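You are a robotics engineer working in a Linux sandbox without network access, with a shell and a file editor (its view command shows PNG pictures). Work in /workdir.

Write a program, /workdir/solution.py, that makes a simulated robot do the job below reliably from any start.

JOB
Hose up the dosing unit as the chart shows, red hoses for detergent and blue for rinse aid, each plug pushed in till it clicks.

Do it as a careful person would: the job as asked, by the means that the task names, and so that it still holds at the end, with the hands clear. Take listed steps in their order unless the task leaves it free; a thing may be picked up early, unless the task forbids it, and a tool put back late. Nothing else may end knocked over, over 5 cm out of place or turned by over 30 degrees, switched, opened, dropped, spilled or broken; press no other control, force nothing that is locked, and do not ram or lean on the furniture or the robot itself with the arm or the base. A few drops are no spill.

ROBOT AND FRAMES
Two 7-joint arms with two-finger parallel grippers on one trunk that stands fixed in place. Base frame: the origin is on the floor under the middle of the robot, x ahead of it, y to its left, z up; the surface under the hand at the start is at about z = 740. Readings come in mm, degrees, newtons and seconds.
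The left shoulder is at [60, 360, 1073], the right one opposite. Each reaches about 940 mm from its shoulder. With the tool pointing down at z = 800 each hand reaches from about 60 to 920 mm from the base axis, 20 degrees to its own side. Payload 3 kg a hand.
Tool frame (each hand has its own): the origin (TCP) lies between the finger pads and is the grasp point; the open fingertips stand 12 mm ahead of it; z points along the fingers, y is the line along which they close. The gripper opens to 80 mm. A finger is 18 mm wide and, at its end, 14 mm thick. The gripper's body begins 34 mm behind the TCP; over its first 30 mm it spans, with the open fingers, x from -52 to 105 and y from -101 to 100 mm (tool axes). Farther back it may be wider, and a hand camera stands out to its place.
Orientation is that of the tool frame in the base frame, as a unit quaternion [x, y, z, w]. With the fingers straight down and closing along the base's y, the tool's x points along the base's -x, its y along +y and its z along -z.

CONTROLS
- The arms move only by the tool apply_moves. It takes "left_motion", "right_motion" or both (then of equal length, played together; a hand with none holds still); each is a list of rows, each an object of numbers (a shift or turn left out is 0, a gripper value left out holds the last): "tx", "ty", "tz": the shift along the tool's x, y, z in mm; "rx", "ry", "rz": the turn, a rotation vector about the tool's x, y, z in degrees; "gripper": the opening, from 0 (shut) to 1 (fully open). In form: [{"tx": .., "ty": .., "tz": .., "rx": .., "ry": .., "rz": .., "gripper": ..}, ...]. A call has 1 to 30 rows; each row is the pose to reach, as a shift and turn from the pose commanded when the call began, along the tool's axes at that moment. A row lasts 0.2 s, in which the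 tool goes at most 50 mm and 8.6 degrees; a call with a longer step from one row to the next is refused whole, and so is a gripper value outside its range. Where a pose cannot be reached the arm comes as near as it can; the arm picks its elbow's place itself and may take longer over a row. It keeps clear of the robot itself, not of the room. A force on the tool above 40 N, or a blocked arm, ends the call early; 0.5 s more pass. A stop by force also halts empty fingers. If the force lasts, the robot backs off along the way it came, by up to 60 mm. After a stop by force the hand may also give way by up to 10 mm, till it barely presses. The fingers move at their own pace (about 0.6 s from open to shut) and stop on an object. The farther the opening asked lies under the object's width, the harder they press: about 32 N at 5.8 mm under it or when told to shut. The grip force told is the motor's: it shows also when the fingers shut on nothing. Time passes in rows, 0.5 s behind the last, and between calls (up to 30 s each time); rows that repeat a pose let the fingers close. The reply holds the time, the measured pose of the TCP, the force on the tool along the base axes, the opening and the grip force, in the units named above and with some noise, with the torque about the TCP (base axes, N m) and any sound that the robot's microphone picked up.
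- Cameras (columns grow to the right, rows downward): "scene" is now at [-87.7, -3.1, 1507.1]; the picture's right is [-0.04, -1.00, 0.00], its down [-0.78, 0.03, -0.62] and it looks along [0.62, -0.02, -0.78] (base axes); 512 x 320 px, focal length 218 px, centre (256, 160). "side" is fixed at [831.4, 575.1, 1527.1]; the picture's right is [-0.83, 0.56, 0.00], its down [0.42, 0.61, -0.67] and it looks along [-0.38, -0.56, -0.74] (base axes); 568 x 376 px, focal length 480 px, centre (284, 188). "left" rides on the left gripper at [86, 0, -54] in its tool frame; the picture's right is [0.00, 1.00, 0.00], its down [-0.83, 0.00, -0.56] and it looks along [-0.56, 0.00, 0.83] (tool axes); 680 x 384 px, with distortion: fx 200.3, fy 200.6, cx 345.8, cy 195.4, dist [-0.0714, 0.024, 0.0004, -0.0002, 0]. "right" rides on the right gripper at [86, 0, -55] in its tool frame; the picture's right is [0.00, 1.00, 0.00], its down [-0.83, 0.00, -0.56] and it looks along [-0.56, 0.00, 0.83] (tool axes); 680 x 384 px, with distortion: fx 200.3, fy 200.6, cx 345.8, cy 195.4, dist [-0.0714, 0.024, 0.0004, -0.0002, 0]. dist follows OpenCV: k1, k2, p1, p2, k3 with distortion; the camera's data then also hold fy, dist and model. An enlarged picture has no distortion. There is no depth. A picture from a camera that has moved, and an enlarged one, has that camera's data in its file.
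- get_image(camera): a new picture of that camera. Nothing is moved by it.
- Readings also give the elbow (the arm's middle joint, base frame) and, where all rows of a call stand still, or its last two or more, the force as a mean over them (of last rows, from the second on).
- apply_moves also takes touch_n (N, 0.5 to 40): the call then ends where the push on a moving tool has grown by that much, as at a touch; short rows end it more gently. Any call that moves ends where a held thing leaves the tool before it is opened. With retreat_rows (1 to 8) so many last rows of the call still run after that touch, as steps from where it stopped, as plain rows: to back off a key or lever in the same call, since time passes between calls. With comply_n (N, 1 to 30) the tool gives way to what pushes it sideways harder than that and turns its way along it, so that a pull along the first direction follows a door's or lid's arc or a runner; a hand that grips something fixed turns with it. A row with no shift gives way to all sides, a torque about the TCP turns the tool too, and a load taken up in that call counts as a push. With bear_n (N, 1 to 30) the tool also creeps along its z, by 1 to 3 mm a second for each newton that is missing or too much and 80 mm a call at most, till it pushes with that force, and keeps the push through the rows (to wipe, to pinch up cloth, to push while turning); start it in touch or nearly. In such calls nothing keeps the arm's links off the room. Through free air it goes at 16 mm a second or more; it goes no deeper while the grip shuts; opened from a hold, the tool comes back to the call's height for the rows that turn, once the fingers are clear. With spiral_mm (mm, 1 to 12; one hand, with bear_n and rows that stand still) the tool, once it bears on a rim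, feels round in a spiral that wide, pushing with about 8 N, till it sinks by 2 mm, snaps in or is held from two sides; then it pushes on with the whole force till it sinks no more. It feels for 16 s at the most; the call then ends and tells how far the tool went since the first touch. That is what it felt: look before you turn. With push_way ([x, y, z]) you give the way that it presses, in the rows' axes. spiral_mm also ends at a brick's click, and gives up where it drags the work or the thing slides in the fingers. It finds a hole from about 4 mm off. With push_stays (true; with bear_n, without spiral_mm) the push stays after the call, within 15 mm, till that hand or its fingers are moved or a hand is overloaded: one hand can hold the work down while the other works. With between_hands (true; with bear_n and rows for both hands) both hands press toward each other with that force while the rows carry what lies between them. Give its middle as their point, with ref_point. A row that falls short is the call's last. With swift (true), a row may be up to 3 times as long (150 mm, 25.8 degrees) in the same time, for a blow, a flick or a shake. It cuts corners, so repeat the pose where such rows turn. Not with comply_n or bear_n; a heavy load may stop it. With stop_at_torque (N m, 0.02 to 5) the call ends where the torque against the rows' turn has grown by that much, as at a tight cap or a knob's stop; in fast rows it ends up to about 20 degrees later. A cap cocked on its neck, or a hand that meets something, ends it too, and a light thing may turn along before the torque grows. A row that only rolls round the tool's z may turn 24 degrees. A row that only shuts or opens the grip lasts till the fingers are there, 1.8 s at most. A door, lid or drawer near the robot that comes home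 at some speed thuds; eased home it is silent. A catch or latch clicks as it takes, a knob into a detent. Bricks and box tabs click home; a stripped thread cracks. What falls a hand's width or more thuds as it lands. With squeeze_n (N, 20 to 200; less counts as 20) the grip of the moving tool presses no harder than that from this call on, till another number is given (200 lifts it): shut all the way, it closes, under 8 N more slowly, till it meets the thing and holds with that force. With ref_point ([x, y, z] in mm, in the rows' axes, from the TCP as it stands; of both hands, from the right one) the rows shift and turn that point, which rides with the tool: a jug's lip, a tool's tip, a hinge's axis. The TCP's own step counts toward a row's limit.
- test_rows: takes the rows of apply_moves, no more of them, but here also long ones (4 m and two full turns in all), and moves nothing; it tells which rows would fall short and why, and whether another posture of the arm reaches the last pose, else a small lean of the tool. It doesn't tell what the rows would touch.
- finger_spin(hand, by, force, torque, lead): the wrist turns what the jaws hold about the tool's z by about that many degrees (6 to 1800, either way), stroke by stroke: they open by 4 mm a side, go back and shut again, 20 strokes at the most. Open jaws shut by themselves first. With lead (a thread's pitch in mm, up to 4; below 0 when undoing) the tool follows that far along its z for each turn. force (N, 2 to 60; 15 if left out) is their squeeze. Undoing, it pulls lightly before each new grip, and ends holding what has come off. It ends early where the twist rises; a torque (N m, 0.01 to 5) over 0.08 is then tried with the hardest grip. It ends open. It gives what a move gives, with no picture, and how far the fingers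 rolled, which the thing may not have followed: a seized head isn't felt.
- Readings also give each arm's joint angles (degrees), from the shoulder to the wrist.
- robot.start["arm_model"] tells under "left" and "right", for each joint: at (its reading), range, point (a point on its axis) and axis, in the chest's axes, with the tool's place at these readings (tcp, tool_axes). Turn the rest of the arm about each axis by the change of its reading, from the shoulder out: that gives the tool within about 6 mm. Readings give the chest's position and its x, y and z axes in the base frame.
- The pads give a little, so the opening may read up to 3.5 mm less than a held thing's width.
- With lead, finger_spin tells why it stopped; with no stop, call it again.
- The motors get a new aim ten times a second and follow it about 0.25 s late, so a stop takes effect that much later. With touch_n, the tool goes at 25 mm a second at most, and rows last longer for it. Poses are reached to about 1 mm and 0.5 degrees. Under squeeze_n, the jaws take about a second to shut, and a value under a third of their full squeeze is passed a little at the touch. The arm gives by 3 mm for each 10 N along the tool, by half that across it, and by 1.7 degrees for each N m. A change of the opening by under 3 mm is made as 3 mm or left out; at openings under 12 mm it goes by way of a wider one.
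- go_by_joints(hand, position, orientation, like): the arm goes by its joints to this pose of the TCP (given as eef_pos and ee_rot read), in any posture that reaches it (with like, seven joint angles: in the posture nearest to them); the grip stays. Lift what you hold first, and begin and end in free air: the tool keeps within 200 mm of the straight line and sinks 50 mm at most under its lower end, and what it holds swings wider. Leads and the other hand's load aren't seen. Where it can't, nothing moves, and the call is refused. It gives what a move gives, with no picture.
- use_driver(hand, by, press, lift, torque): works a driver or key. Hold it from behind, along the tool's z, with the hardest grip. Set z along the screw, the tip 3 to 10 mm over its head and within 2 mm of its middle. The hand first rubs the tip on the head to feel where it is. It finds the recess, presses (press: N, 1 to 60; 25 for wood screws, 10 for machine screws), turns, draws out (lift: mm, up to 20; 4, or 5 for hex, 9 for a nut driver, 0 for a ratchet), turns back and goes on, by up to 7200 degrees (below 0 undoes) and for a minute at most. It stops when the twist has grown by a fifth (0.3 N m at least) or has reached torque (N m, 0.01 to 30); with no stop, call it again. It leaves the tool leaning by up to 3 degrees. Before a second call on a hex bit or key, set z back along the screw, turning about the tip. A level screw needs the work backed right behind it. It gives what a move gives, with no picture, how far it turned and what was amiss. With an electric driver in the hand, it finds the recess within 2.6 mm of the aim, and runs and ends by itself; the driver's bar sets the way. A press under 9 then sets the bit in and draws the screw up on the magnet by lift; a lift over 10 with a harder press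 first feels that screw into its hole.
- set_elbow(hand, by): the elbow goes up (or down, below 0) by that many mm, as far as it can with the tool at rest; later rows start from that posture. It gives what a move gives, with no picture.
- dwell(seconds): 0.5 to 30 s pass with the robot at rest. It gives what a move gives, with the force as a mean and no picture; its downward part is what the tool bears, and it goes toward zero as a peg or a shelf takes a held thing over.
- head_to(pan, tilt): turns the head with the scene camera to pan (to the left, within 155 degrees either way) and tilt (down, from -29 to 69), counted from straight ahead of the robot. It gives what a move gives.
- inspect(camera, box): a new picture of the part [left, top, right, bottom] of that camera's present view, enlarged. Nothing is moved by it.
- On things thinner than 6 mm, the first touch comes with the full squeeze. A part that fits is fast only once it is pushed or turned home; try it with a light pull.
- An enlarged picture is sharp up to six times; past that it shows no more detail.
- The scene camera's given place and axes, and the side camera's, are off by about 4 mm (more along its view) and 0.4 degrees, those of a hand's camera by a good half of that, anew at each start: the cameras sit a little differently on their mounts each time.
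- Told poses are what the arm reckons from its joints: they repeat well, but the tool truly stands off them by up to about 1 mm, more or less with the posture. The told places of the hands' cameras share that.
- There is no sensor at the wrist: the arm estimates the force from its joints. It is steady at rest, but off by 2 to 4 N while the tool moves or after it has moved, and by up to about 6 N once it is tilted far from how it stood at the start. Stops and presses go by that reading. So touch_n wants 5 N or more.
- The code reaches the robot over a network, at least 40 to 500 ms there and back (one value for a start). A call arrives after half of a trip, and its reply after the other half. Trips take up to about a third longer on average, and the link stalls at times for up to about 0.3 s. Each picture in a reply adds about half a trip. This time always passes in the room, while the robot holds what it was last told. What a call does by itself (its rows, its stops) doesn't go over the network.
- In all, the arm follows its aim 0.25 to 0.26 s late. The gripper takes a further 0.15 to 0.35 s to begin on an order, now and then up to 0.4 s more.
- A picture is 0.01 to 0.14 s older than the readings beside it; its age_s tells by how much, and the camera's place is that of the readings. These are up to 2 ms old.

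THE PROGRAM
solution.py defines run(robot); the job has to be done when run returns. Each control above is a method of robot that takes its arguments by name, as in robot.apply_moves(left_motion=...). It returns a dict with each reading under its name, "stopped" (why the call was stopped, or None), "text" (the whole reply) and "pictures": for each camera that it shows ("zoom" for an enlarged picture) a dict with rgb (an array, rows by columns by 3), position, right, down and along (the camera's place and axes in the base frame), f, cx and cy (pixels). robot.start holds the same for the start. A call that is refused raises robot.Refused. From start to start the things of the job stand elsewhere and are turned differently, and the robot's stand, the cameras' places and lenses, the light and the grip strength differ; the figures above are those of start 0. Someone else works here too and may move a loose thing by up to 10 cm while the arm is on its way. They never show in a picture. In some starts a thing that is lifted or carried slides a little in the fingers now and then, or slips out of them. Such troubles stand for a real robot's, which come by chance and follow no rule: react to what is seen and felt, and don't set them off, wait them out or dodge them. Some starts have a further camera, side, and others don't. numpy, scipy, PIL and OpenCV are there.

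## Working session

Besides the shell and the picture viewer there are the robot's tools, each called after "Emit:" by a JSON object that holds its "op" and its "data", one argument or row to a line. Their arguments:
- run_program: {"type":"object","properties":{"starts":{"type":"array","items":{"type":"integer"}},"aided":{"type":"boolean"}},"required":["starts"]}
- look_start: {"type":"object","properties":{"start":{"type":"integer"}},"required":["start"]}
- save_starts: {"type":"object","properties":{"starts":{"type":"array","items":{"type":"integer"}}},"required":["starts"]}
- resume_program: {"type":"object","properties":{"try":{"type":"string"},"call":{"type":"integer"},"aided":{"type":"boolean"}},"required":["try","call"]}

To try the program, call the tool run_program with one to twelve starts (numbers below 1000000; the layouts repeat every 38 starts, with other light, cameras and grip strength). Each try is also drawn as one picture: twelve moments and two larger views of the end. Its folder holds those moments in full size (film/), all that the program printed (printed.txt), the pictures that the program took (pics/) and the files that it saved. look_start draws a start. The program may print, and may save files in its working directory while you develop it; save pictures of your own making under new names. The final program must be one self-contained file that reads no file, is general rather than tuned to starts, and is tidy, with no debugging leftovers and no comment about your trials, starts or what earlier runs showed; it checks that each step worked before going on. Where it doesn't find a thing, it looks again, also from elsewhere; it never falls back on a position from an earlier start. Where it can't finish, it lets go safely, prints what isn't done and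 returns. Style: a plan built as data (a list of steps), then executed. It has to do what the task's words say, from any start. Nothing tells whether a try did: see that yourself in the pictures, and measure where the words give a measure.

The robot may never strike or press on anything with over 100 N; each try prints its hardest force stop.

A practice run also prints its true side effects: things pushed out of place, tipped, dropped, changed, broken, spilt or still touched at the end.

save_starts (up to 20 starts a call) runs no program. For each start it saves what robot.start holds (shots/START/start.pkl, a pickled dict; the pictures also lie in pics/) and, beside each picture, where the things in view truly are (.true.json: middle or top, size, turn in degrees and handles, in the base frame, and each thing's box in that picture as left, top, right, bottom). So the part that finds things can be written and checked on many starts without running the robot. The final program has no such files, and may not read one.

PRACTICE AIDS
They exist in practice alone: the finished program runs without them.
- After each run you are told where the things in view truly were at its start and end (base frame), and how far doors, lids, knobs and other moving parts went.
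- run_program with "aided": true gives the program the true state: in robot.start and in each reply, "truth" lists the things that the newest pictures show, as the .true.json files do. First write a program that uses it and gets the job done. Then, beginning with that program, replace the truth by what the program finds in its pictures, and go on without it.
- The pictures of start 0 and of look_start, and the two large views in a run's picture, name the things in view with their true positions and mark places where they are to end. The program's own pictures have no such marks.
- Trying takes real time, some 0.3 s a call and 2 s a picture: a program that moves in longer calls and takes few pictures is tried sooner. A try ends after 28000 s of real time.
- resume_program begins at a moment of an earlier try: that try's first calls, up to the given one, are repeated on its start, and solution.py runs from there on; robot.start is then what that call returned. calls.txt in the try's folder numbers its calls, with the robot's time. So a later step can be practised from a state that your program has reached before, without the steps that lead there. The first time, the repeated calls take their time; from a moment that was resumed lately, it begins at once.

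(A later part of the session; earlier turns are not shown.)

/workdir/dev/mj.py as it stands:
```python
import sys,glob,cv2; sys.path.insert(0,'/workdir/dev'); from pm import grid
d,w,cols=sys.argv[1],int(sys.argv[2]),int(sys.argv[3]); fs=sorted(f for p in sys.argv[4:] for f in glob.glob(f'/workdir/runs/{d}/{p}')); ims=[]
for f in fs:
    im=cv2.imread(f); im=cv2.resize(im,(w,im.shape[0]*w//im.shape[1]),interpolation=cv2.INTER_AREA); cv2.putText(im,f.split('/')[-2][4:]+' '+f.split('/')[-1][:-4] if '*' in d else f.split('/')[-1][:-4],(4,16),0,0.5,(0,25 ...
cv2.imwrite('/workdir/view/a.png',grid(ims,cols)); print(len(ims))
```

Emit:
{"op": "run_program", "data": {
  "starts": [0,1,2,3,4,5,10,12]
}}

```text
start 0: the program ran to its end; ended at 354 s after 260 calls; force stops 1, the hardest at 56 N; side effects: du hose a on the floor; du hose b on the floor; picture: runs/013_start0/film.png
truly, at the start (base frame, mm): red hose middle [409.0, 113.0, 744.0]; red hose plug middle [397.0, 377.0, 748.0], turned -74.0 degrees; red hose plug middle [423.0, -151.0, 748.0], turned -95.0 degrees; blue hose middle [440.0, -25.0, 744.0]; blue hose plug middle [451.0, 239.0, 748.0], turned 14.0 degrees; blue hose plug middle [419.0, -287.0, 748.0], turned 49.0 degrees; red hose middle [525.0, -100.0, 746.0]; red hose plug middle [538.0, 162.0, 749.0], turned 83.0 degrees; red hose plug middle [516.0, -361.0, 748.0], turned -9.0 degrees; blue hose middle [519.0, 47.0, 746.0]; blue hose plug middle [554.0, 307.0, 748.0], turned 157.0 degrees; blue hose plug middle [481.0, -212.0, 748.0], turned 30.0 degrees; blanking plug middle [658.0, -235.0, 798.0], turned 90.0 degrees; stacking post middle [478.0, 480.0, 785.0], turned 90.0 degrees; hose chart middle [846.0,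 19.0, 903.0], turned -105.0 degrees; orange marker peg middle [420.0, 509.0, 767.0], turned 90.0 degrees
truly, at the end (base frame, mm): red hose middle [657.0, 145.0, 986.0]; red hose plug middle [650.0, 246.0, 875.0], turned 144.0 degrees; red hose plug middle [648.0, 110.0, 838.0], turned -10.0 degrees; blue hose middle [701.0, -156.0, 937.0]; blue hose plug middle [648.0, -70.0, 838.0], turned -175.0 degrees; blue hose plug middle [658.0, -187.0, 798.0], turned 25.0 degrees; red hose middle [675.0, -128.0, 925.0]; red hose plug middle [648.0, 54.0, 838.0], turned -175.0 degrees; red hose plug middle [658.0, -283.0, 798.0], turned 35.0 degrees; blue hose middle [274.0, -150.0, 4.0]; blue hose plug middle [397.0, -277.0, 8.0], turned 92.0 degrees; blue hose plug middle [65.0, -236.0, 9.0], turned 39.0 degrees; blanking plug middle [658.0, -235.0, 798.0], turned 90.0 degrees; hose chart middle [846.0, 19.0, 903.0], turned -105.0 degrees; stacking post middle [478.0, 480.0, 785.0], turned 90.0 degrees
Trouble: no hose can be taken
EXC Refused('1.00125 is not a number from 0 to 1')

start 1: the program ran to its end; ended at 217 s after 134 calls; force stops 0; side effects: none; picture: runs/013_start1/film.png
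truly, at the start (base frame, mm): red hose middle [335.0, 150.0, 747.0]; red hose plug middle [286.0, 376.0, 748.0], turned -65.0 degrees; red hose plug middle [293.0, -31.0, 754.0], turned 32.0 degrees; blue hose middle [305.0, -10.0, 745.0]; blue hose plug middle [343.0, 247.0, 748.0], turned 74.0 degrees; blue hose plug middle [317.0, -273.0, 748.0], turned 41.0 degrees; red hose middle [438.0, -160.0, 745.0]; red hose plug middle [446.0, 97.0, 749.0], turned 76.0 degrees; red hose plug middle [458.0, -421.0, 748.0], turned 85.0 degrees; blue hose middle [454.0, -64.0, 752.0]; blue hose plug middle [412.0, 193.0, 748.0], turned -59.0 degrees; blue hose plug middle [530.0, -311.0, 796.0], turned -66.0 degrees; blanking plug middle [558.0, -285.0, 798.0], turned 90.0 degrees; hose chart middle [755.0, 5.0, 903.0], turned -86.0 degrees; stacking post middle [378.0, 430.0, 785.0], turned 90.0 degrees; cross divider middle [585.0, 517.0, 771.0], turned -90.0 degrees
truly, at the end (base frame, mm): red hose middle [358.0, -137.0, 751.0]; red hose plug middle [380.0, 126.0, 749.0], turned 2.0 degrees; red hose plug middle [326.0, -398.0, 750.0], turned 86.0 degrees; blue hose middle [305.0, -15.0, 744.0]; blue hose plug middle [334.0, 239.0, 749.0], turned -109.0 degrees; blue hose plug middle [313.0, -276.0, 748.0], turned -43.0 degrees; red hose middle [380.0, -34.0, 744.0]; red hose plug middle [296.0, 209.0, 749.0], turned 124.0 degrees; red hose plug middle [350.0, -280.0, 748.0], turned -34.0 degrees; blue hose middle [314.0, 71.0, 750.0]; blue hose plug middle [339.0, 334.0, 749.0], turned 85.0 degrees; blue hose plug middle [335.0, -190.0, 749.0], turned 110.0 degrees; stacking post middle [378.0, 430.0, 785.0], turned 90.0 degrees; orange marker peg middle [320.0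, 459.0, 767.0], turned 90.0 degrees; long divider middle [435.0, 517.0, 771.0], turned -90.0 degrees; white divider board middle [450.0, 517.0, 752.0], turned -90.0 degrees
Trouble: a finger came down on something
EXC Refused('1.00125 is not a number from 0 to 1')

start 2: the program ran to its end; ended at 648 s after 422 calls; force stops 0; side effects: du hose a on the floor; du hose b on the floor; du hose a on the floor; du hose b on the floor; du hose a on the floor; picture: runs/013_start2/film.png
truly, at the start (base frame, mm): red hose middle [366.0, 19.0, 746.0]; red hose plug middle [406.0, 280.0, 748.0], turned 45.0 degrees; red hose plug middle [329.0, -242.0, 748.0], turned 9.0 degrees; blue hose middle [361.0, -93.0, 745.0]; blue hose plug middle [390.0, 157.0, 751.0], turned -22.0 degrees; blue hose plug middle [336.0, -345.0, 748.0], turned 136.0 degrees; red hose middle [475.0, -117.0, 744.0]; red hose plug middle [497.0, 146.0, 748.0], turned -64.0 degrees; red hose plug middle [452.0, -380.0, 748.0], turned -128.0 degrees; blue hose middle [457.0, -40.0, 744.0]; blue hose plug middle [467.0, 223.0, 748.0], turned -64.0 degrees; blue hose plug middle [448.0, -304.0, 748.0], turned -43.0 degrees; blanking plug middle [608.0, -285.0, 798.0], turned 90.0 degrees; hose chart middle [835.0, 39.0, 903.0], turned -90.0 degrees; stacking post middle [428.0, 430.0, 785.0], turned 90.0 degrees; cross divider middle [635.0, 517.0, 771.0], turned -90.0 degrees
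truly, at the end (base frame, mm): red hose middle [350.0, 181.0, 4.0]; red hose plug middle [175.0, 252.0, 8.0], turned -29.0 degrees; red hose plug middle [260.0, 87.0, 8.0], turned 176.0 degrees; blue hose middle [302.0, -313.0, 6.0]; blue hose plug middle [222.0, -406.0, 8.0], turned -16.0 degrees; blue hose plug middle [121.0, -248.0, 9.0], turned 13.0 degrees; red hose middle [252.0, -128.0, 26.0]; red hose plug middle [314.0, -381.0, 9.0], turned -78.0 degrees; red hose plug middle [180.0, 121.0, 55.0], turned -76.0 degrees; blue hose middle [648.0, -206.0, 938.0]; blue hose plug middle [598.0, -120.0, 838.0], turned -175.0 degrees; blue hose plug middle [608.0, -237.0, 798.0], turned 26.0 degrees; blanking plug middle [608.0, -285.0, 798.0], turned 90.0 degrees; hose chart middle [835.0, 39.0, 903.0], turned -90.0 degrees; stacking post middle [428.0, 430.0, 785.0], turned 90.0 degrees
Trouble: no hose can be taken
Trouble: no hose can be taken
Trouble: no hose can be taken
Trouble: no hose can be taken
Trouble: no hose can be taken
Trouble: no hose can be taken
Trouble: no hose can be taken
Trouble: no hose can be taken
Trouble: no hose can be taken
Trouble: no hose can be taken
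open 3

start 3: the program ran to its end; ended at 559 s after 386 calls; force stops 1, the hardest at 40 N; side effects: none; picture: runs/013_start3/film.png
truly, at the start (base frame, mm): red hose middle [296.0, 122.0, 744.0]; red hose plug middle [313.0, 385.0, 748.0], turned -65.0 degrees; red hose plug middle [280.0, -141.0, 748.0], turned -83.0 degrees; blue hose middle [368.0, -53.0, 744.0]; blue hose plug middle [346.0, 209.0, 748.0], turned -57.0 degrees; blue hose plug middle [391.0, -316.0, 748.0], turned -74.0 degrees; red hose middle [432.0, -29.0, 744.0]; red hose plug middle [433.0, 235.0, 748.0], turned -62.0 degrees; red hose plug middle [431.0, -292.0, 748.0], turned -79.0 degrees; blue hose middle [479.0, -44.0, 744.0]; blue hose plug middle [469.0, 219.0, 748.0], turned -60.0 degrees; blue hose plug middle [488.0, -307.0, 748.0], turned -77.0 degrees; blanking plug middle [558.0, -235.0, 798.0], turned 90.0 degrees; hose chart middle [775.0, 84.0, 903.0], turned -79.0 degrees; stacking post middle [378.0, 480.0, 785.0], turned 90.0 degrees; cross divider middle [535.0, 567.0, 771.0], turned -90.0 degrees
truly, at the end (base frame, mm): red hose middle [567.0, 143.0, 984.0]; red hose plug middle [550.0, 245.0, 875.0], turned 145.0 degrees; red hose plug middle [548.0, 110.0, 838.0], turned -10.0 degrees; blue hose middle [600.0, -156.0, 937.0]; blue hose plug middle [548.0, -70.0, 838.0], turned -175.0 degrees; blue hose plug middle [558.0, -187.0, 798.0], turned 25.0 degrees; red hose middle [574.0, -128.0, 925.0]; red hose plug middle [548.0, 54.0, 838.0], turned -175.0 degrees; red hose plug middle [558.0, -283.0, 798.0], turned 36.0 degrees; blue hose middle [557.0, 140.0, 965.0]; blue hose plug middle [550.0, 325.0, 875.0], turned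 142.0 degrees; blue hose plug middle [548.0, -14.0, 838.0], turned -10.0 degrees; blanking plug middle [558.0, -235.0, 798.0], turned 90.0 degrees; hose chart middle [775.0, 84.0, 903.0], turned -79.0 degrees; stacking post middle [378.0, 480.0, 785.0], turned 90.0 degrees
Trouble: an arm fell short of its pose
Trouble: an arm fell short of its pose
Trouble: stopped in row 12 (right hand): the arm was blocked (forearm on someth
Trouble: an arm fell short of its pose
open 0

start 4: the program ran to its end; ended at 445 s after 312 calls; force stops 0; side effects: none; picture: runs/013_start4/film.png
truly, at the start (base frame, mm): red hose middle [491.0, -19.0, 745.0]; red hose plug middle [538.0, 240.0, 748.0], turned 19.0 degrees; red hose plug middle [425.0, -273.0, 749.0], turned 71.0 degrees; blue hose middle [438.0, -98.0, 744.0]; blue hose plug middle [423.0, 162.0, 748.0], turned 6.0 degrees; blue hose plug middle [464.0, -357.0, 748.0], turned 103.0 degrees; red hose middle [563.0, -189.0, 744.0]; red hose plug middle [582.0, 74.0, 748.0], turned -66.0 degrees; red hose plug middle [544.0, -452.0, 748.0], turned -83.0 degrees; blue hose middle [502.0, -85.0, 746.0]; blue hose plug middle [487.0, 178.0, 748.0], turned 81.0 degrees; blue hose plug middle [508.0, -349.0, 748.0], turned 15.0 degrees; blanking plug middle [658.0, -335.0, 798.0], turned 90.0 degrees; stacking post middle [478.0, 380.0, 785.0], turned 90.0 degrees; hose chart middle [860.0, -17.0, 903.0], turned -107.0 degrees; stacking post middle [478.0, 438.0, 785.0], turned 90.0 degrees
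truly, at the end (base frame, mm): red hose middle [684.0, 45.0, 979.0]; red hose plug middle [650.0, 145.0, 875.0], turned 145.0 degrees; red hose plug middle [649.0, 10.0, 838.0], turned -10.0 degrees; blue hose middle [660.0, 41.0, 964.0]; blue hose plug middle [650.0, 225.0, 875.0], turned 142.0 degrees; blue hose plug middle [648.0, -114.0, 838.0], turned -10.0 degrees; red hose middle [664.0, -228.0, 927.0]; red hose plug middle [648.0, -46.0, 838.0], turned -175.0 degrees; red hose plug middle [658.0, -383.0, 798.0], turned 35.0 degrees; blue hose middle [690.0, -258.0, 942.0]; blue hose plug middle [648.0, -170.0, 838.0], turned -175.0 degrees; blue hose plug middle [658.0, -287.0, 798.0], turned 26.0 degrees; blanking plug middle [659.0, -335.0, 798.0], turned 90.0 degrees; hose chart middle [860.0, -17.0, 903.0], turned -107.0 degrees; stacking post middle [478.0, 380.0, 785.0], turned 90.0 degrees
open 0

start 5: the program ran to its end; ended at 737 s after 410 calls; force stops 0; side effects: none; picture: runs/013_start5/film.png
truly, at the start (base frame, mm): red hose middle [306.0, -48.0, 746.0]; red hose plug middle [297.0, 191.0, 748.0], turned -157.0 degrees; red hose plug middle [398.0, -289.0, 748.0], turned 25.0 degrees; blue hose middle [328.0, 9.0, 744.0]; blue hose plug middle [326.0, 271.0, 748.0], turned 5.0 degrees; blue hose plug middle [336.0, -255.0, 748.0], turned 65.0 degrees; red hose middle [492.0, -108.0, 744.0]; red hose plug middle [491.0, 156.0, 748.0], turned -34.0 degrees; red hose plug middle [489.0, -371.0, 748.0], turned -56.0 degrees; blue hose middle [467.0, -3.0, 744.0]; blue hose plug middle [482.0, 260.0, 748.0], turned -82.0 degrees; blue hose plug middle [462.0, -267.0, 748.0], turned -86.0 degrees; blanking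 plug middle [558.0, -235.0, 798.0], turned 90.0 degrees; stacking post middle [378.0, 480.0, 785.0], turned 90.0 degrees; hose chart middle [775.0, -14.0, 903.0], turned -102.0 degrees; cross divider middle [585.0, 567.0, 771.0], turned -90.0 degrees
truly, at the end (base frame, mm): red hose middle [579.0, 144.0, 981.0]; red hose plug middle [550.0, 245.0, 875.0], turned 145.0 degrees; red hose plug middle [548.0, 110.0, 838.0], turned -10.0 degrees; blue hose middle [601.0, -156.0, 937.0]; blue hose plug middle [548.0, -70.0, 838.0], turned -175.0 degrees; blue hose plug middle [558.0, -187.0, 798.0], turned 26.0 degrees; red hose middle [575.0, -127.0, 925.0]; red hose plug middle [548.0, 54.0, 838.0], turned -175.0 degrees; red hose plug middle [558.0, -283.0, 798.0], turned 36.0 degrees; blue hose middle [553.0, 148.0, 965.0]; blue hose plug middle [550.0, 325.0, 875.0], turned -128.0 degrees; blue hose plug middle [548.0, -14.0, 838.0], turned -100.0 degrees; blanking plug middle [558.0, -235.0, 798.0], turned 90.0 degrees; stacking post middle [378.0, 480.0, 785.0], turned 90.0 degrees; hose chart middle [775.0, -14.0, 903.0], turned -102.0 degrees
Trouble: an arm fell short of its pose
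Trouble: an arm fell short of its pose
Trouble: an arm fell short of its pose
open 0

start 10: the program ran to its end; ended at 794 s after 418 calls; force stops 0; side effects: none; picture: runs/013_start10/film.png
truly, at the start (base frame, mm): red hose middle [312.0, 108.0, 744.0]; red hose plug middle [343.0, 370.0, 748.0], turned -82.0 degrees; red hose plug middle [291.0, -155.0, 748.0], turned -89.0 degrees; blue hose middle [332.0, 34.0, 744.0]; blue hose plug middle [350.0, 297.0, 748.0], turned -79.0 degrees; blue hose plug middle [304.0, -228.0, 748.0], turned -93.0 degrees; red hose middle [458.0, 32.0, 746.0]; red hose plug middle [477.0, 294.0, 748.0], turned -96.0 degrees; red hose plug middle [449.0, -231.0, 748.0], turned -96.0 degrees; blue hose middle [443.0, 105.0, 744.0]; blue hose plug middle [413.0, 356.0, 748.0], turned -100.0 degrees; blue hose plug middle [491.0, -146.0, 748.0], turned 115.0 degrees; blanking plug middle [558.0, -235.0, 798.0], turned 90.0 degrees; hose chart middle [784.0, -38.0, 903.0], turned -92.0 degrees
truly, at the end (base frame, mm): red hose middle [563.0, 143.0, 985.0]; red hose plug middle [550.0, 245.0, 875.0], turned 145.0 degrees; red hose plug middle [548.0, 110.0, 838.0], turned -10.0 degrees; blue hose middle [613.0, -148.0, 930.0]; blue hose plug middle [548.0, -70.0, 838.0], turned -175.0 degrees; blue hose plug middle [558.0, -187.0, 798.0], turned 25.0 degrees; red hose middle [580.0, -127.0, 923.0]; red hose plug middle [548.0, 54.0, 838.0], turned -175.0 degrees; red hose plug middle [558.0, -283.0, 798.0], turned 36.0 degrees; blue hose middle [542.0, 141.0, 966.0]; blue hose plug middle [550.0, 325.0, 875.0], turned 141.0 degrees; blue hose plug middle [548.0, -14.0, 838.0], turned -100.0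 degrees; blanking plug middle [558.0, -235.0, 798.0], turned 90.0 degrees; stacking post middle [378.0, 480.0, 785.0], turned 90.0 degrees; hose chart middle [784.0, -38.0, 903.0], turned -92.0 degrees
Trouble: an arm fell short of its pose
open 0

start 12: the program ran to its end; ended at 638 s after 362 calls; force stops 0; side effects: none; picture: runs/013_start12/film.png
truly, at the start (base frame, mm): red hose middle [303.0, 20.0, 744.0]; red hose plug middle [317.0, 284.0, 748.0], turned -65.0 degrees; red hose plug middle [290.0, -243.0, 748.0], turned -80.0 degrees; blue hose middle [339.0, -66.0, 744.0]; blue hose plug middle [337.0, 199.0, 748.0], turned -3.0 degrees; blue hose plug middle [358.0, -328.0, 748.0], turned 25.0 degrees; red hose middle [464.0, 17.0, 744.0]; red hose plug middle [441.0, 280.0, 748.0], turned -57.0 degrees; red hose plug middle [487.0, -246.0, 748.0], turned -74.0 degrees; blue hose middle [385.0, 16.0, 744.0]; blue hose plug middle [398.0, 280.0, 748.0], turned -82.0 degrees; blue hose plug middle [383.0, -248.0, 748.0], turned -86.0 degrees; blanking plug middle [558.0, -235.0, 798.0], turned 90.0 degrees; hose chart middle [730.0, -31.0, 903.0], turned -100.0 degrees; stacking post middle [378.0, 480.0, 785.0], turned 90.0 degrees
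truly, at the end (base frame, mm): red hose middle [586.0, 144.0, 978.0]; red hose plug middle [550.0, 245.0, 875.0], turned 146.0 degrees; red hose plug middle [548.0, 110.0, 838.0], turned -9.0 degrees; blue hose middle [570.0, 140.0, 961.0]; blue hose plug middle [550.0, 325.0, 875.0], turned 142.0 degrees; blue hose plug middle [548.0, -14.0, 838.0], turned -10.0 degrees; red hose middle [571.0, -128.0, 926.0]; red hose plug middle [548.0, 54.0, 838.0], turned -175.0 degrees; red hose plug middle [558.0, -283.0, 798.0], turned 36.0 degrees; blue hose middle [595.0, -157.0, 939.0]; blue hose plug middle [548.0, -70.0, 838.0], turned -175.0 degrees; blue hose plug middle [558.0, -187.0, 798.0], turned 25.0 degrees; blanking plug middle [558.0, -235.0, 798.0], turned 90.0 degrees; hose chart middle [730.0, -31.0, 903.0], turned -100.0 degrees; stacking post middle [378.0, 480.0, 785.0], turned 90.0 degrees
Trouble: the plug did not click into detergent CAN
Trouble: an arm fell short of its pose
open 0
```

```bash
cd /workdir && python dev/mj.py '013_start[012]' 480 4 '*top.jpg' ; cat > dev/ev.sh <<'E'
#!/bin/bash
# events of a run
for d in "$@"; do echo "== $d"; grep -E "^(take|lay_|rake|connect|finish|recover|plug_in|unplug|shift)|stopped in|REFUSED|short|heard: [^s]" /workdir/runs/$d/log.txt | grep -v -E "changed by as much|bears again.*snap" | sed -E 's/array//g; s/ +/ /g; s/\{.*\}//; s/out of reach, approached as far as the arm can//' | cut -c1-${W:-230}; done
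E
chmod +x dev/ev.sh; dev/ev.sh 013_start0 013_start1 013_start2
```

```text
27
== 013_start0
connect  
take left (([451.3, 238.3, 748.5]), ([-0., 1., 0.]), 17, (43, 0, 1, 10, 0, 0))
take right (([ 418.7, -285.6, 748.5]), ([-0., -1., 0.]), 17, (43, 0, 1, 10, 0, 0))
plug_in right BOILER 25
plug_in left rinse OUT 5
connect  
take left (([397. , 378. , 748.5]), ([-0.1, 1. , 0. ]), 17, (43, 0, 1, 10, 0, 0))
take right (([ 422.8, -147.7, 748.5]), ([ 0.1, -1. , 0. ]), 17, (43, 0, 1, 10, 0, 0))
plug_in left detergent CAN -35
plug_in right detergent IN -10
take right (([ 481.6, -210.5, 748.5]), ([-0.2, -1. , 0. ]), 17, (0, 0, 1, 0, 0, 0))
lay_out right 
 #156 200s apply r [ 426.9 228.7 1254.9] q[ 49 45 30 24 -23 112 -28] g16.4 F[0 0 0] right hand : row 16 (row 16: the arm is stretched; short by 29.0 mm and 0.0 degrees)
 #157 203s dwell heard: thud
 #163 215s apply r [ 438.2 -259.5 874.8] q[ 3 -3 12 158 0 25 -76] g28.7 F[0 0 0] heard: thud, thud
take left (([379.3, 292.9, 748.5]), ([-0.1, 1. , 0. ]), 17, (0, 0, 1, 0, 0, 0))
 #180 239s apply l [379.4 288.6 752.6] q[ 44 21 -16 157 71 6 -126] g29.0 F[0 0 1] ['touch_n'] stopped in row 8 (left hand): the force on the tool passed its limit at 56 N (the readings are from after the 
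lay_out left 
connect  
take left (([429.2, 346.5, 748.5]), ([0., 1., 0.]), 17, (43, 0, 1, 10, 0, 0))
take right (([ 423. , -179.3, 748.5]), ([ 0., -1., 0.]), 17, (43, 0, 1, 10, 0, 0))
plug_in right TANK 35
plug_in left detergent OUT 5
recover
recover
 #260 REFUSED apply_moves 1.00125 is not a number from 0 to 1
== 013_start1
take right (([ 457.6, -421.4, 748.5]), ([ 0.1, -1. , 0. ]), 17, (0, 0, 1, 0, 0, 0))
lay_out right 
take right (([293. , -34.5, 748.5]), ([-0.9, -0.4, 0. ]), 17, (0, 0, 1, 0, 6, 0))
lay_out right 
take left (([399.7, 192.2, 748.5]), ([-0.2, 1. , 0. ]), 17, (0, 0, 1, 0, 0, 0))
lay_out left 
take left (([330.2, 239.9, 748.5]), ([0.3, 0.9, 0. ]), 17, (0, 0, 1, 0, 0, 0))
recover
recover
 #134 REFUSED apply_moves 1.00125 is not a number from 0 to 1
== 013_start2
take right (([ 452.3, -379.2, 748.5]), ([-0.1, -1. , 0. ]), 17, (0, 0, 1, 0, 0, 0))
lay_out right 
connect  
take left (([440.5, 218.1, 748.5]), ([0.1, 1. , 0. ]), 17, (43, 0, 1, 10, 0, 0))
take right (([ 448.7, -302.6, 748.5]), ([-0., -1., 0.]), 17, (43, 0, 1, 10, 0, 0))
plug_in right BOILER 25
plug_in left rinse OUT 5
take right (([ 388.7, -372.8, 748.5]), ([ 0.1, -1. , 0. ]), 17, (0, 0, 1, 0, 0, 0))
lay_out right 
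take right (([ 398.4, -352.2, 748.5]), ([ 0.2, -1. , 0. ]), 17, (0, 0, 1, 0, 0, 0))
lay_out right 
take left (([328.1, 200.8, 748.5]), ([-0.1, 1. , 0. ]), 17, (0, 0, 1, 0, 0, 0))
 #186 300s apply l [327.7 197.6 795.6] q[ 131 -20 -117 163 -68 19 -8] g16.4 F[ 0 -2 0] left hand : row 3 (row 3: the arm would meet the robot's body; short by 8.0 mm and 0.0 degrees)
lay_out left 
 #191 312s apply l [ 418.4 -220. 1272.3] q[ 53 41 15 27 -10 112 -23] g16.4 F[0 0 0] left hand : row 17 (row 17: the arm is stretched; short by 29.0 mm and 0.0 degrees)
take right (([ 336. , -344.7, 748.5]), ([-0.3, -1. , 0. ]), 17, (0, 0, 1, 0, 0, 0))
lay_out right 
 #226 379s apply r [ 393. -205.7 962.3] q[ 11 -22 14 159 7 42 -67] g16.4 F[-2 0 1] heard: thud, thud, thud
 #230 388s apply r [ 378. -389.8 874.7] q[ -5 -14 0 170 0 24 -90] g28.6 F[-2 0 -1] heard: thud, thud
recover
recover
recover
recover
recover
recover
recover
recover
recover
recover
recover
recover
recover
recover
recover
recover
recover
recover
```

View /workdir/view/a.png

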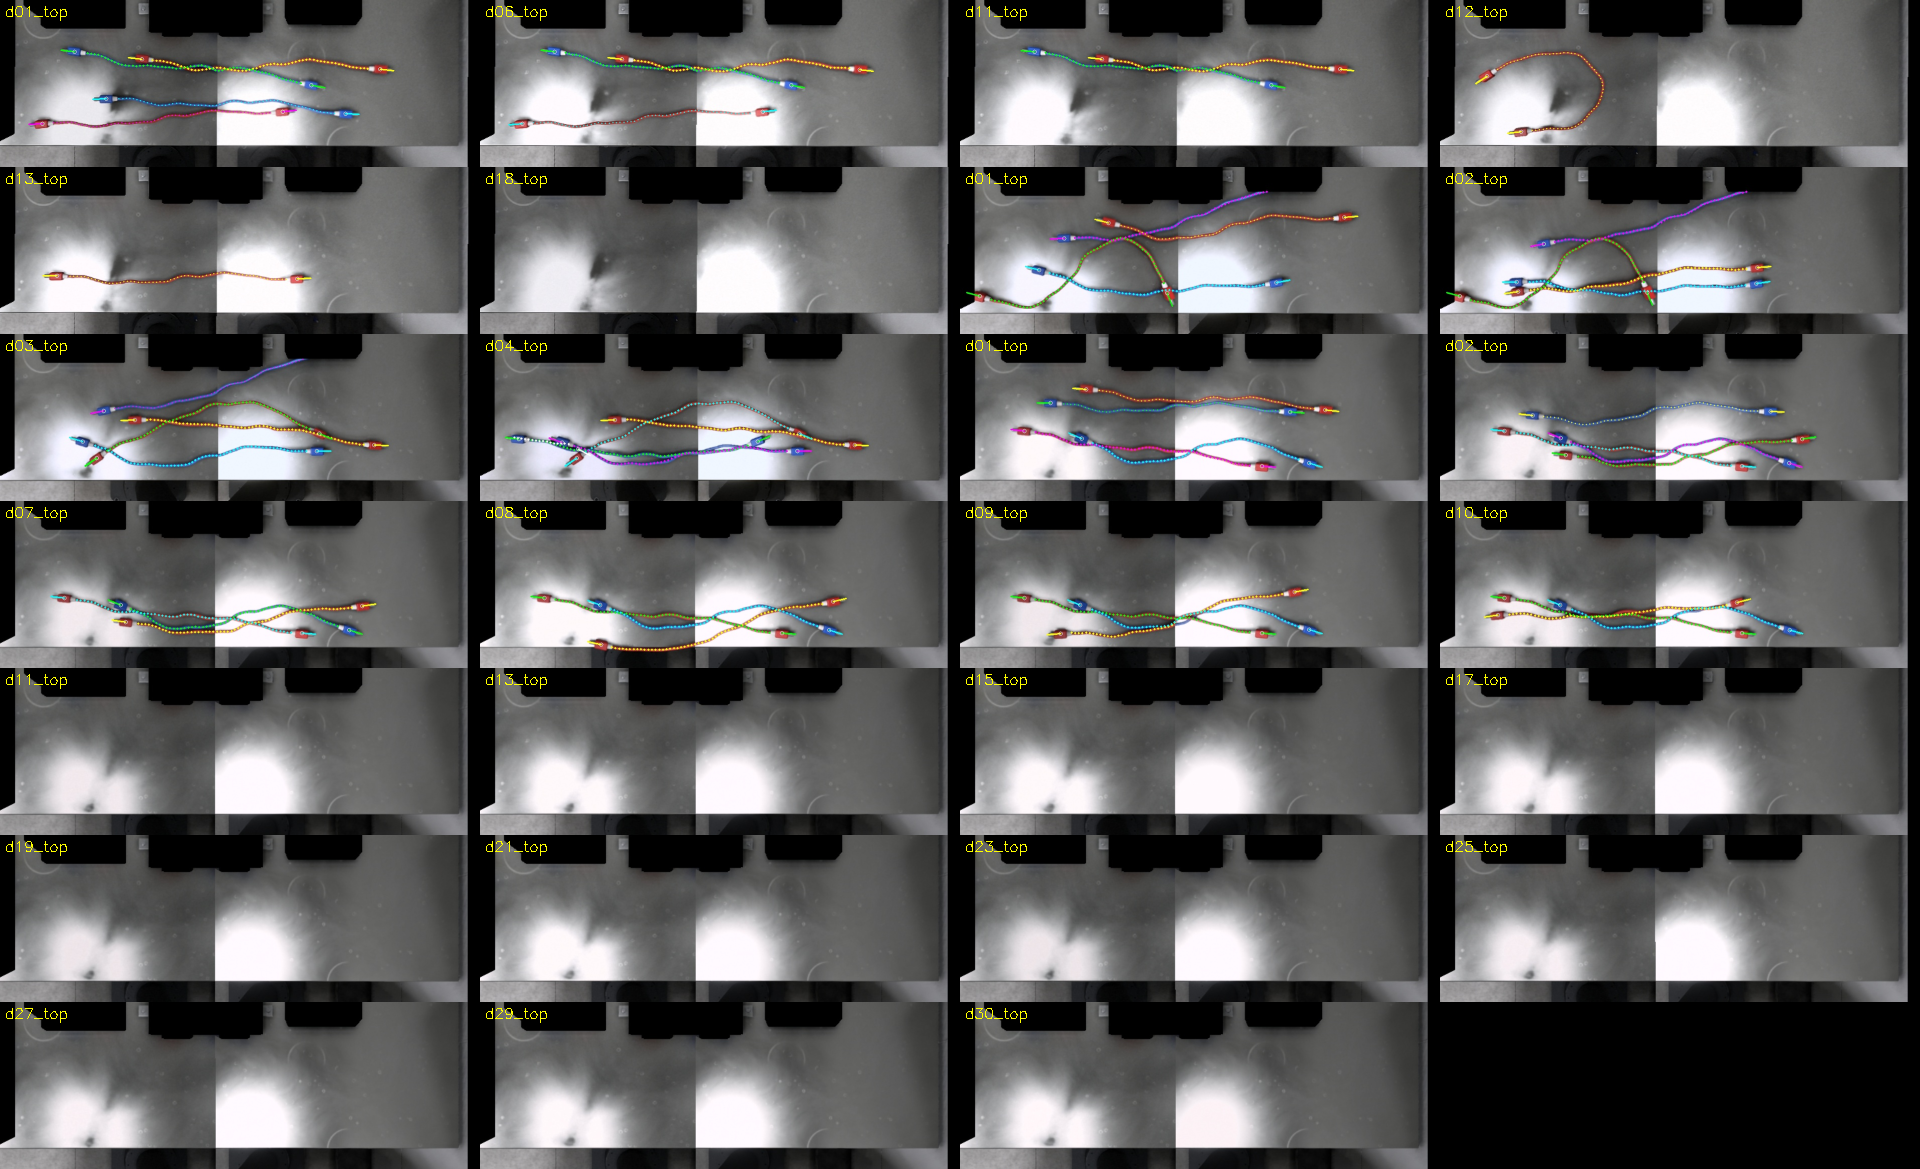

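```bash
cd /workdir && ls runs/013_start0/film runs/013_start2/film | tr '\n' ' '; sed -n '/#148 /,/#164 /p' runs/013_start0/log.txt | cut -c1-150; sed -n '/#218 /,/#231 /p' runs/013_start2/log.txt | cut -c1-150;  sed -n '/#176 /,/#181 /p' runs/013_start0/log.txt | cut -c1-330; dev/ev.sh 013_start3 013_start5 013_start10 013_start12 | grep -v -E "^take|^plug_in|^connect"
```

```text
runs/013_start0/film: 00_0s.png 01_24s.png 02_40s.png 03_64s.png 04_89s.png 05_110s.png 06_138s.png 07_162s.png 08_203s.png 09_253s.png 10_300s.png 11_354s.png  runs/013_start2/film: 00_0s.png 01_22s.png 02_60s.png 03_85s.png 04_125s.png 05_156s.png 06_218s.png 07_275s.png 08_379s.png 09_469s.png 10_612s.png 11_648s.png   #148 187s apply r [ 482.5 -207.1  823.8] q[ 19  13   0 146   0  20 -59] g29.0 F[ 0 -1  2]  
  #149 188s apply r [ 481.2 -206.9  773. ] q[ 19  21   0 145   0  13 -59] g29.0 F[0 0 1]  
  #150 190s apply r [ 482.1 -206.4  752.1] q[ 19  25   0 144  -1  10 -58] g29.0 F[0 0 2] ['touch_n'] stopped in row 8 (right hand): the force on the t
  #151 191s apply r [ 481.9 -207.6  753.1] q[ 19  25   0 144  -1  10 -59] g29.0 F[0 0 1]  
  #152 192s apply r [ 481.9 -207.6  753.1] q[ 19  25   0 144  -1  10 -58] g16.4 F[0 0 1]  
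  #153 194s apply r [ 481.1 -207.8  803.4] q[ 18  16   0 146  -1  16 -58] g16.4 F[1 0 0]  
lay_out right 
park left
  #154 194s go_by l [ 479.   541.1 1080.2] q[ -2 -16 -20 134  -6  61 -63] g80.1 F[0 1 0]  
  #155 196s go_by r [ 435.5 -127.5  989.5] q[  9 -12  22 144   6  47 -63] g16.4 F[0 0 0]  
  #156 200s apply r [ 426.9  228.7 1254.9] q[ 49  45  30  24 -23 112 -28] g16.4 F[0 0 0]   right hand out of reach, approached as far as the arm can: 
  #157 203s dwell   heard: thud
  #158 204s apply r [ 430.7  160.4 1199.1] q[ 29  16  29  79  -8  85 -31] g16.4 F[1 1 1]  
  #159 208s apply r [434.8 -76.  964.9] q[ 16  -4  20 140   2  43 -56] g16.4 F[1 0 1]  
  #160 210s apply r [ 437.6 -259.   777.3] q[  6  16   5 155 -11   7 -67] g16.4 F[0 0 1]  
  #161 211s apply r [ 438.1 -259.   754.6] q[  8  21   3 154 -13   4 -66] g16.4 F[0 0 3] ['touch_n'] 
let_go right  29
  #162 214s apply r [ 438.2 -259.3  755.1] q[ 10  21   2 154 -13   4 -65] g29.0 F[0 0 2]  
  #163 215s apply r [ 438.2 -259.5  874.8] q[  3  -3  12 158   0  25 -76] g28.7 F[0 0 0]   heard: thud, thud
  #164 217s apply r [ 438.3 -259.2  875. ] q[  3  -3  12 157   1  25 -76] g80.1 F[0 0 0]  
  #218 361s apply r [ 336.9 -342.5  803.5] q[ -62  -74  102  168   99   72 -122] g16.4 F[-3  0  0]  
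lay_out right 
park left
  #219 362s go_by l [ 429.   489.8 1079.6] q[  0 -29 -18 145 -10  63 -55] g79.9 F[0 0 2]  
  #220 364s go_by r [ 354.8 -314.2  865.4] q[ -58  -37   76  164   57   53 -110] g16.4 F[-3  0  0]  
  #221 366s go_by r [ 371.2 -286.5  927.7] q[-32 -29  46 162  35  53 -94] g16.4 F[-1  0 -2]  
  #222 368s go_by r [ 387.9 -258.8  989.6] q[  9 -30   8 161   5  49 -72] g16.4 F[-2  1  0]  
  #223 372s apply r [ 418.1  143.8 1290.8] q[ 29  17  33  65  -9  99 -25] g16.4 F[-3  0  0]  
  #224 375s dwell  
  #225 376s apply r [ 410.4   28.6 1200.3] q[ 17  -8  28 107   3  79 -40] g16.4 F[-1  1  0]  
  #226 379s apply r [ 393.  -205.7  962.3] q[ 11 -22  14 159   7  42 -67] g16.4 F[-2  0  1]   heard: thud, thud, thud
  #227 382s apply r [ 378.1 -389.3  778.6] q[ -6  11   1 168   1   0 -91] g16.4 F[-2  1  0]  
  #228 384s apply r [ 378.6 -389.7  754.7] q[ -4  17   0 166   0  -3 -91] g16.4 F[-1  0 -1] ['touch_n'] 
let_go right  29
  #229 385s apply r [ 378.4 -389.8  754.8] q[ -4  17   0 166   0  -3 -91] g29.3 F[-1  0  0]  
  #230 388s apply r [ 378.  -389.8  874.7] q[ -5 -14   0 170   0  24 -90] g28.6 F[-2  0 -1]   heard: thud, thud
  #231 389s apply r [ 378.  -389.7  874.7] q[ -5 -14   0 170   0  24 -90] g79.9 F[-3  0 -1]  
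  #176 234s apply l [379.5 292.9 824.4] q[ 89  -3 -82 168 -16  12 -60] g80.1 F[0 0 1]  
look_closely left (array([379.3, 292.9, 748.5]), array([-0.1,  1. ,  0. ]), 17, (0, 0, 1, 0, 0, 0))
   corrected [ 0.4 -4.   0. ] [-0.1  1.   0. ]
  #178 236s apply l [380.1 289.4 823.2] q[ 95  -2 -85 168 -10  12 -64] g29.0 F[0 0 0]  
  #179 237s apply l [379.4 288.6 773.4] q[  52   16  -25  161   59    7 -115] g29.0 F[0 0 0]  
  #180 239s apply l [379.4 288.6 752.6] q[  44   21  -16  157   71    6 -126] g29.0 F[0 0 1] ['touch_n'] stopped in row 8 (left hand): the force on the tool passed its limit at 56 N (the readings are from after the 
  #181 240s apply l [379.4 288.5 753.3] q[  45   21  -16  157   71    6 -126] g29.0 F[0 0 0]  
== 013_start3
 #24 REFUSED go_by_joints it found no way there; nothing moved
 #25 REFUSED go_by_joints it found no way there; nothing moved
 #29 REFUSED go_by_joints it found no way there; nothing moved
 #51 REFUSED go_by_joints it found no way there; nothing moved
 #52 REFUSED go_by_joints it found no way there; nothing moved
 #155 215s apply r [ 430.6 -288.5 752.4] q[ 1 21 3 155 -24 3 -61] g28.7 F[ 1 0 -1] ['touch_n'] stopped in row 8 (right hand): the force on the tool passed its limit at 40 N (the readings are from after the
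lay_out right 
 #162 226s apply r [ 329. 260.2 1279.8] q[ 53 44 46 25 -34 115 -16] g16.2 F[0 1 0] right hand : row 17 (row 17: the arm is stretched; short by 16.0 mm and 0.0 degrees)
 #169 241s apply r [ 327.6 -261. 800.3] q[-24 3 37 173 -24 4 -53] g29.4 F[0 0 0] right hand : row 3 (row 3: joint 4 at its end (1 is at the shoulder); short by 5.0 mm and 0.0 degrees)
 #170 242s apply r [ 328.3 -260.4 800.6] q[-24 3 37 173 -24 4 -53] g29.4 F[-1 -1 0] right hand : row 1 (row 1: joint 4 at its end (1 is at the shoulder); short by 19.0 mm and 0.0 degrees)
 #171 243s apply r [ 328.2 -260.4 800.6] q[-24 3 37 173 -24 4 -53] g29.4 F[-1 -1 0] right hand : row 1 (row 1: joint 4 at its end (1 is at the shoulder); short by 18.0 mm and 0.0 degrees)
 #172 243s apply r [ 328.3 -260.4 800.6] q[-24 3 37 173 -24 4 -53] g29.4 F[-1 -1 0] right hand : row 1 (row 1: joint 4 at its end (1 is at the shoulder); short by 18.0 mm and 0.0 degrees)
recover
recover
 #178 249s apply r [ 328.2 -260.4 801.3] q[-25 2 39 174 -21 4 -55] g29.4 F[0 0 0] right hand : row 1 (row 1: joint 4 at its end (1 is at the shoulder); short by 16.0 mm and 0.0 degrees)
rake_out right [ 488.5 -247.1 743. ]
 #253 364s apply r [ 444.4 -246. 757.8] q[-140 -31 163 160 5 -33 22] g0.0 F[ 0 0 -1] right hand : row 8 (row 8: joint 3, 6 at its end (1 is at the shoulder); short by 9.0 mm and 1.0 degrees)
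 #254 364s apply r [ 439.8 -245.5 757.9] q[-140 -31 163 161 5 -32 22] g0.0 F[ 0 0 -1] right hand : row 2 (row 2: joint 3, 6 at its end (1 is at the shoulder); short by 7.0 mm and 1.0 degrees)
 #255 366s apply r [ 435.6 -244.7 758.9] q[-139 -30 163 162 5 -33 22] g0.0 F[0 0 0] right hand : row 2 (row 2: joint 3, 6 at its end (1 is at the shoulder); short by 8.0 mm and 1.0 degrees)
 #256 366s apply r [ 432.9 -245.1 758.9] q[-138 -30 163 162 6 -32 22] g0.0 F[0 1 0] right hand : row 2 (row 2: joint 3, 6 at its end (1 is at the shoulder); short by 6.0 mm and 1.0 degrees)
recover
recover
lay_out right 
 #291 416s apply r [ 329.1 259.6 1279.1] q[ 51 44 49 27 -36 115 -15] g16.2 F[0 0 0] right hand : row 17 (row 17: the arm is stretched; short by 18.0 mm and 0.0 degrees)
 #294 424s apply r [ 327.7 -35.2 1004.2] q[-65 35 117 145 -36 58 -11] g16.2 F[1 0 0] stopped in row 12 (right hand): the arm was blocked (forearm on something outside); the commanded pose is now 
recover
recover
lay_out right 
 #305 440s apply r [ 328.4 261.1 1277.4] q[ 53 44 46 25 -34 115 -16] g16.2 F[1 0 0] right hand : row 17 (row 17: the arm is stretched; short by 18.0 mm and 0.0 degrees)
 #312 455s apply r [ 328.3 -261.2 800.6] q[-24 3 37 173 -23 4 -54] g29.4 F[0 0 0] right hand : row 3 (row 3: joint 4 at its end (1 is at the shoulder); short by 5.0 mm and 0.0 degrees)
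 #313 456s apply r [ 328.5 -261. 800.9] q[-24 3 37 173 -23 4 -53] g29.4 F[0 0 0] right hand : row 1 (row 1: joint 4 at its end (1 is at the shoulder); short by 19.0 mm and 0.0 degrees)
 #314 457s apply r [ 328.5 -261. 800.9] q[-24 3 37 173 -23 4 -53] g29.4 F[0 0 0] right hand : row 1 (row 1: joint 4 at its end (1 is at the shoulder); short by 19.0 mm and 0.0 degrees)
 #315 458s apply r [ 328.5 -261. 800.9] q[-24 3 37 173 -23 4 -53] g29.4 F[0 0 0] right hand : row 1 (row 1: joint 4 at its end (1 is at the shoulder); short by 19.0 mm and 0.0 degrees)
recover
recover
 #321 463s apply r [ 328.5 -261. 800.9] q[-24 3 37 173 -23 4 -53] g29.4 F[0 0 0] right hand : row 1 (row 1: joint 4 at its end (1 is at the shoulder); short by 17.0 mm and 0.0 degrees)
== 013_start5
lay_out right 
 #46 77s apply r [ 300.7 -340.3 804.3] q[ -60 -40 98 173 90 39 -133] g29.2 F[ 0 0 -1] right hand : row 4 (row 4: joint 4 at its end (1 is at the shoulder); short by 19.0 mm and 0.0 degrees)
 #47 78s apply r [ 301.5 -339.8 806.4] q[ -59 -42 97 173 90 42 -132] g29.2 F[ 0 0 -1] right hand : row 1 (row 1: joint 4 at its end (1 is at the shoulder); short by 16.0 mm and 0.0 degrees)
 #48 79s apply r [ 302.7 -340.3 808.1] q[ -58 -44 96 173 90 43 -132] g29.2 F[-1 0 -1] right hand : row 1 (row 1: joint 4 at its end (1 is at the shoulder); short by 16.0 mm and 0.0 degrees)
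 #49 80s apply r [ 303.8 -339.8 809.5] q[ -58 -46 96 173 89 46 -131] g29.2 F[ 0 0 -2] right hand : row 1 (row 1: joint 4 at its end (1 is at the shoulder); short by 15.0 mm and 0.0 degrees)
recover
recover
 #55 87s apply r [ 304.5 -339.6 811.9] q[ -57 -49 96 173 90 49 -131] g29.2 F[ 0 0 -1] right hand : row 1 (row 1: joint 4 at its end (1 is at the shoulder); short by 14.0 mm and 0.0 degrees)
lay_out right 
 #200 352s apply r [ 326.4 261.8 1278.5] q[ 54 44 44 24 -33 115 -16] g16.3 F[ 0 0 -2] right hand : row 17 (row 17: the arm is stretched; short by 17.0 mm and 0.0 degrees)
 #207 369s apply r [ 329.4 -260.1 796.4] q[-24 5 33 172 -38 4 -43] g29.2 F[1 0 0] right hand : row 3 (row 3: the arm would meet the robot's body; short by 16.0 mm and 0.0 degrees)
 #208 370s apply r [ 329.7 -260. 796.5] q[-24 5 32 172 -38 4 -43] g29.2 F[1 0 0] right hand : row 1 (row 1: the arm would meet the robot's body; short by 17.0 mm and 0.0 degrees)
 #209 371s apply r [ 329.7 -260. 796.5] q[-24 5 32 172 -38 4 -43] g29.2 F[1 0 0] right hand : row 1 (row 1: the arm would meet the robot's body; short by 17.0 mm and 0.0 degrees)
 #210 372s apply r [ 329.7 -260. 796.5] q[-24 5 32 172 -38 4 -43] g29.2 F[1 0 0] right hand : row 1 (row 1: the arm would meet the robot's body; short by 17.0 mm and 0.0 degrees)
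recover
recover
 #216 380s apply r [ 329.7 -260. 796.5] q[-24 5 32 172 -38 4 -43] g29.2 F[1 0 0] right hand : row 1 (row 1: the arm would meet the robot's body; short by 17.0 mm and 0.0 degrees)
lay_out right 
 #245 434s apply r [ 324.4 262.4 1279.5] q[ 54 44 46 24 -34 116 -16] g16.3 F[ 1 0 -2] right hand : row 17 (row 17: the arm is stretched; short by 16.0 mm and 0.0 degrees)
 #252 451s apply r [ 329.1 -259.9 801.9] q[-31 3 44 173 -25 4 -52] g29.2 F[ 1 0 -1] right hand : row 3 (row 3: joint 4 at its end (1 is at the shoulder); short by 8.0 mm and 0.0 degrees)
 #253 452s apply r [ 328.5 -259.8 802.6] q[-33 2 46 173 -22 4 -54] g29.2 F[ 0 0 -1] right hand : row 1 (row 1: joint 4 at its end (1 is at the shoulder); short by 18.0 mm and 0.0 degrees)
 #254 454s apply r [ 328.6 -259.9 802.6] q[-33 2 46 173 -22 4 -54] g29.2 F[ 0 0 -1] right hand : row 1 (row 1: joint 4 at its end (1 is at the shoulder); short by 19.0 mm and 0.0 degrees)
 #255 455s apply r [ 328.6 -259.9 802.6] q[-33 2 46 173 -22 4 -54] g29.2 F[ 0 0 -1] right hand : row 1 (row 1: joint 4 at its end (1 is at the shoulder); short by 19.0 mm and 0.0 degrees)
recover
recover
 #261 462s apply r [ 328.6 -259.9 802.6] q[-33 2 46 173 -22 4 -54] g29.2 F[ 0 0 -1] right hand : row 1 (row 1: joint 4 at its end (1 is at the shoulder); short by 17.0 mm and 0.0 degrees)
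lay_out right 
== 013_start10
lay_out right 
 #39 61s apply r [ 282.5 285.9 1271.7] q[ 60 42 31 27 -22 112 -20] g16.2 F[0 0 2] right hand : row 17 (row 17: the arm is stretched; short by 31.0 mm and 0.0 degrees)
lay_out right 
lay_out right 
lay_out right 
 #254 488s apply r [ 317.4 265. 1277.2] q[ 54 44 47 25 -35 116 -16] g16.2 F[0 0 0] right hand : row 17 (row 17: the arm is stretched; short by 15.0 mm and 0.0 degrees)
 #261 505s apply r [ 328.8 -260. 801.6] q[-22 2 35 174 -20 3 -56] g29.2 F[0 0 1] right hand : row 3 (row 3: joint 4 at its end (1 is at the shoulder); short by 5.0 mm and 0.0 degrees)
 #262 506s apply r [ 328.9 -259.8 802.3] q[-26 2 40 174 -20 4 -56] g29.2 F[ 0 -1 1] right hand : row 1 (row 1: joint 4 at its end (1 is at the shoulder); short by 17.0 mm and 0.0 degrees)
 #263 507s apply r [ 328.9 -259.7 802.3] q[-26 2 40 174 -20 4 -56] g29.2 F[ 0 -1 1] right hand : row 1 (row 1: joint 4 at its end (1 is at the shoulder); short by 18.0 mm and 0.0 degrees)
 #264 508s apply r [ 328.9 -259.7 802.3] q[-26 2 40 174 -20 4 -56] g29.2 F[0 0 1] right hand : row 1 (row 1: joint 4 at its end (1 is at the shoulder); short by 18.0 mm and 0.0 degrees)
recover
recover
 #270 516s apply r [ 328.9 -259.7 802.3] q[-26 2 40 174 -20 4 -56] g29.2 F[0 0 1] right hand : row 1 (row 1: joint 4 at its end (1 is at the shoulder); short by 17.0 mm and 0.0 degrees)
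lay_out left 
 #350 666s apply l [ 328.2 -124.6 1237. ] q[-46 -49 70 91 47 103 119] g16.2 F[ 0 0 -1] left hand : row 15 (row 15: the arm would meet the other arm; short by 28.0 mm and 0.0 degrees)
== 013_start12
recover
recover
rake_out left [443.6 214.7 743. ]
 #256 447s apply l [422.1 214.2 756.8] q[-132 -31 163 161 10 -32 25] g0.0 F[ 1 0 -2] left hand : row 5 (row 5: joint 3, 6 at its end (1 is at the shoulder); short by 9.0 mm and 1.0 degrees)
 #257 449s apply l [414.9 213.6 757.6] q[-118 -34 149 163 -2 -33 40] g0.0 F[ 1 0 -1] left hand : row 2 (row 2: joint 6 at its end (1 is at the shoulder); short by 8.0 mm and 0.0 degrees)
 #258 450s apply l [407.6 214.1 759.2] q[-117 -33 149 164 -1 -33 40] g0.0 F[ 1 1 -2] left hand : row 2 (row 2: joint 6 at its end (1 is at the shoulder); short by 6.0 mm and 0.0 degrees)
 #259 451s apply l [404.6 213.7 760.4] q[-116 -33 148 164 -1 -32 40] g0.0 F[ 1 0 -1] left hand : row 1 (row 1: joint 6 at its end (1 is at the shoulder); short by 3.0 mm and 0.0 degrees)
recover
recover
lay_out left 
```

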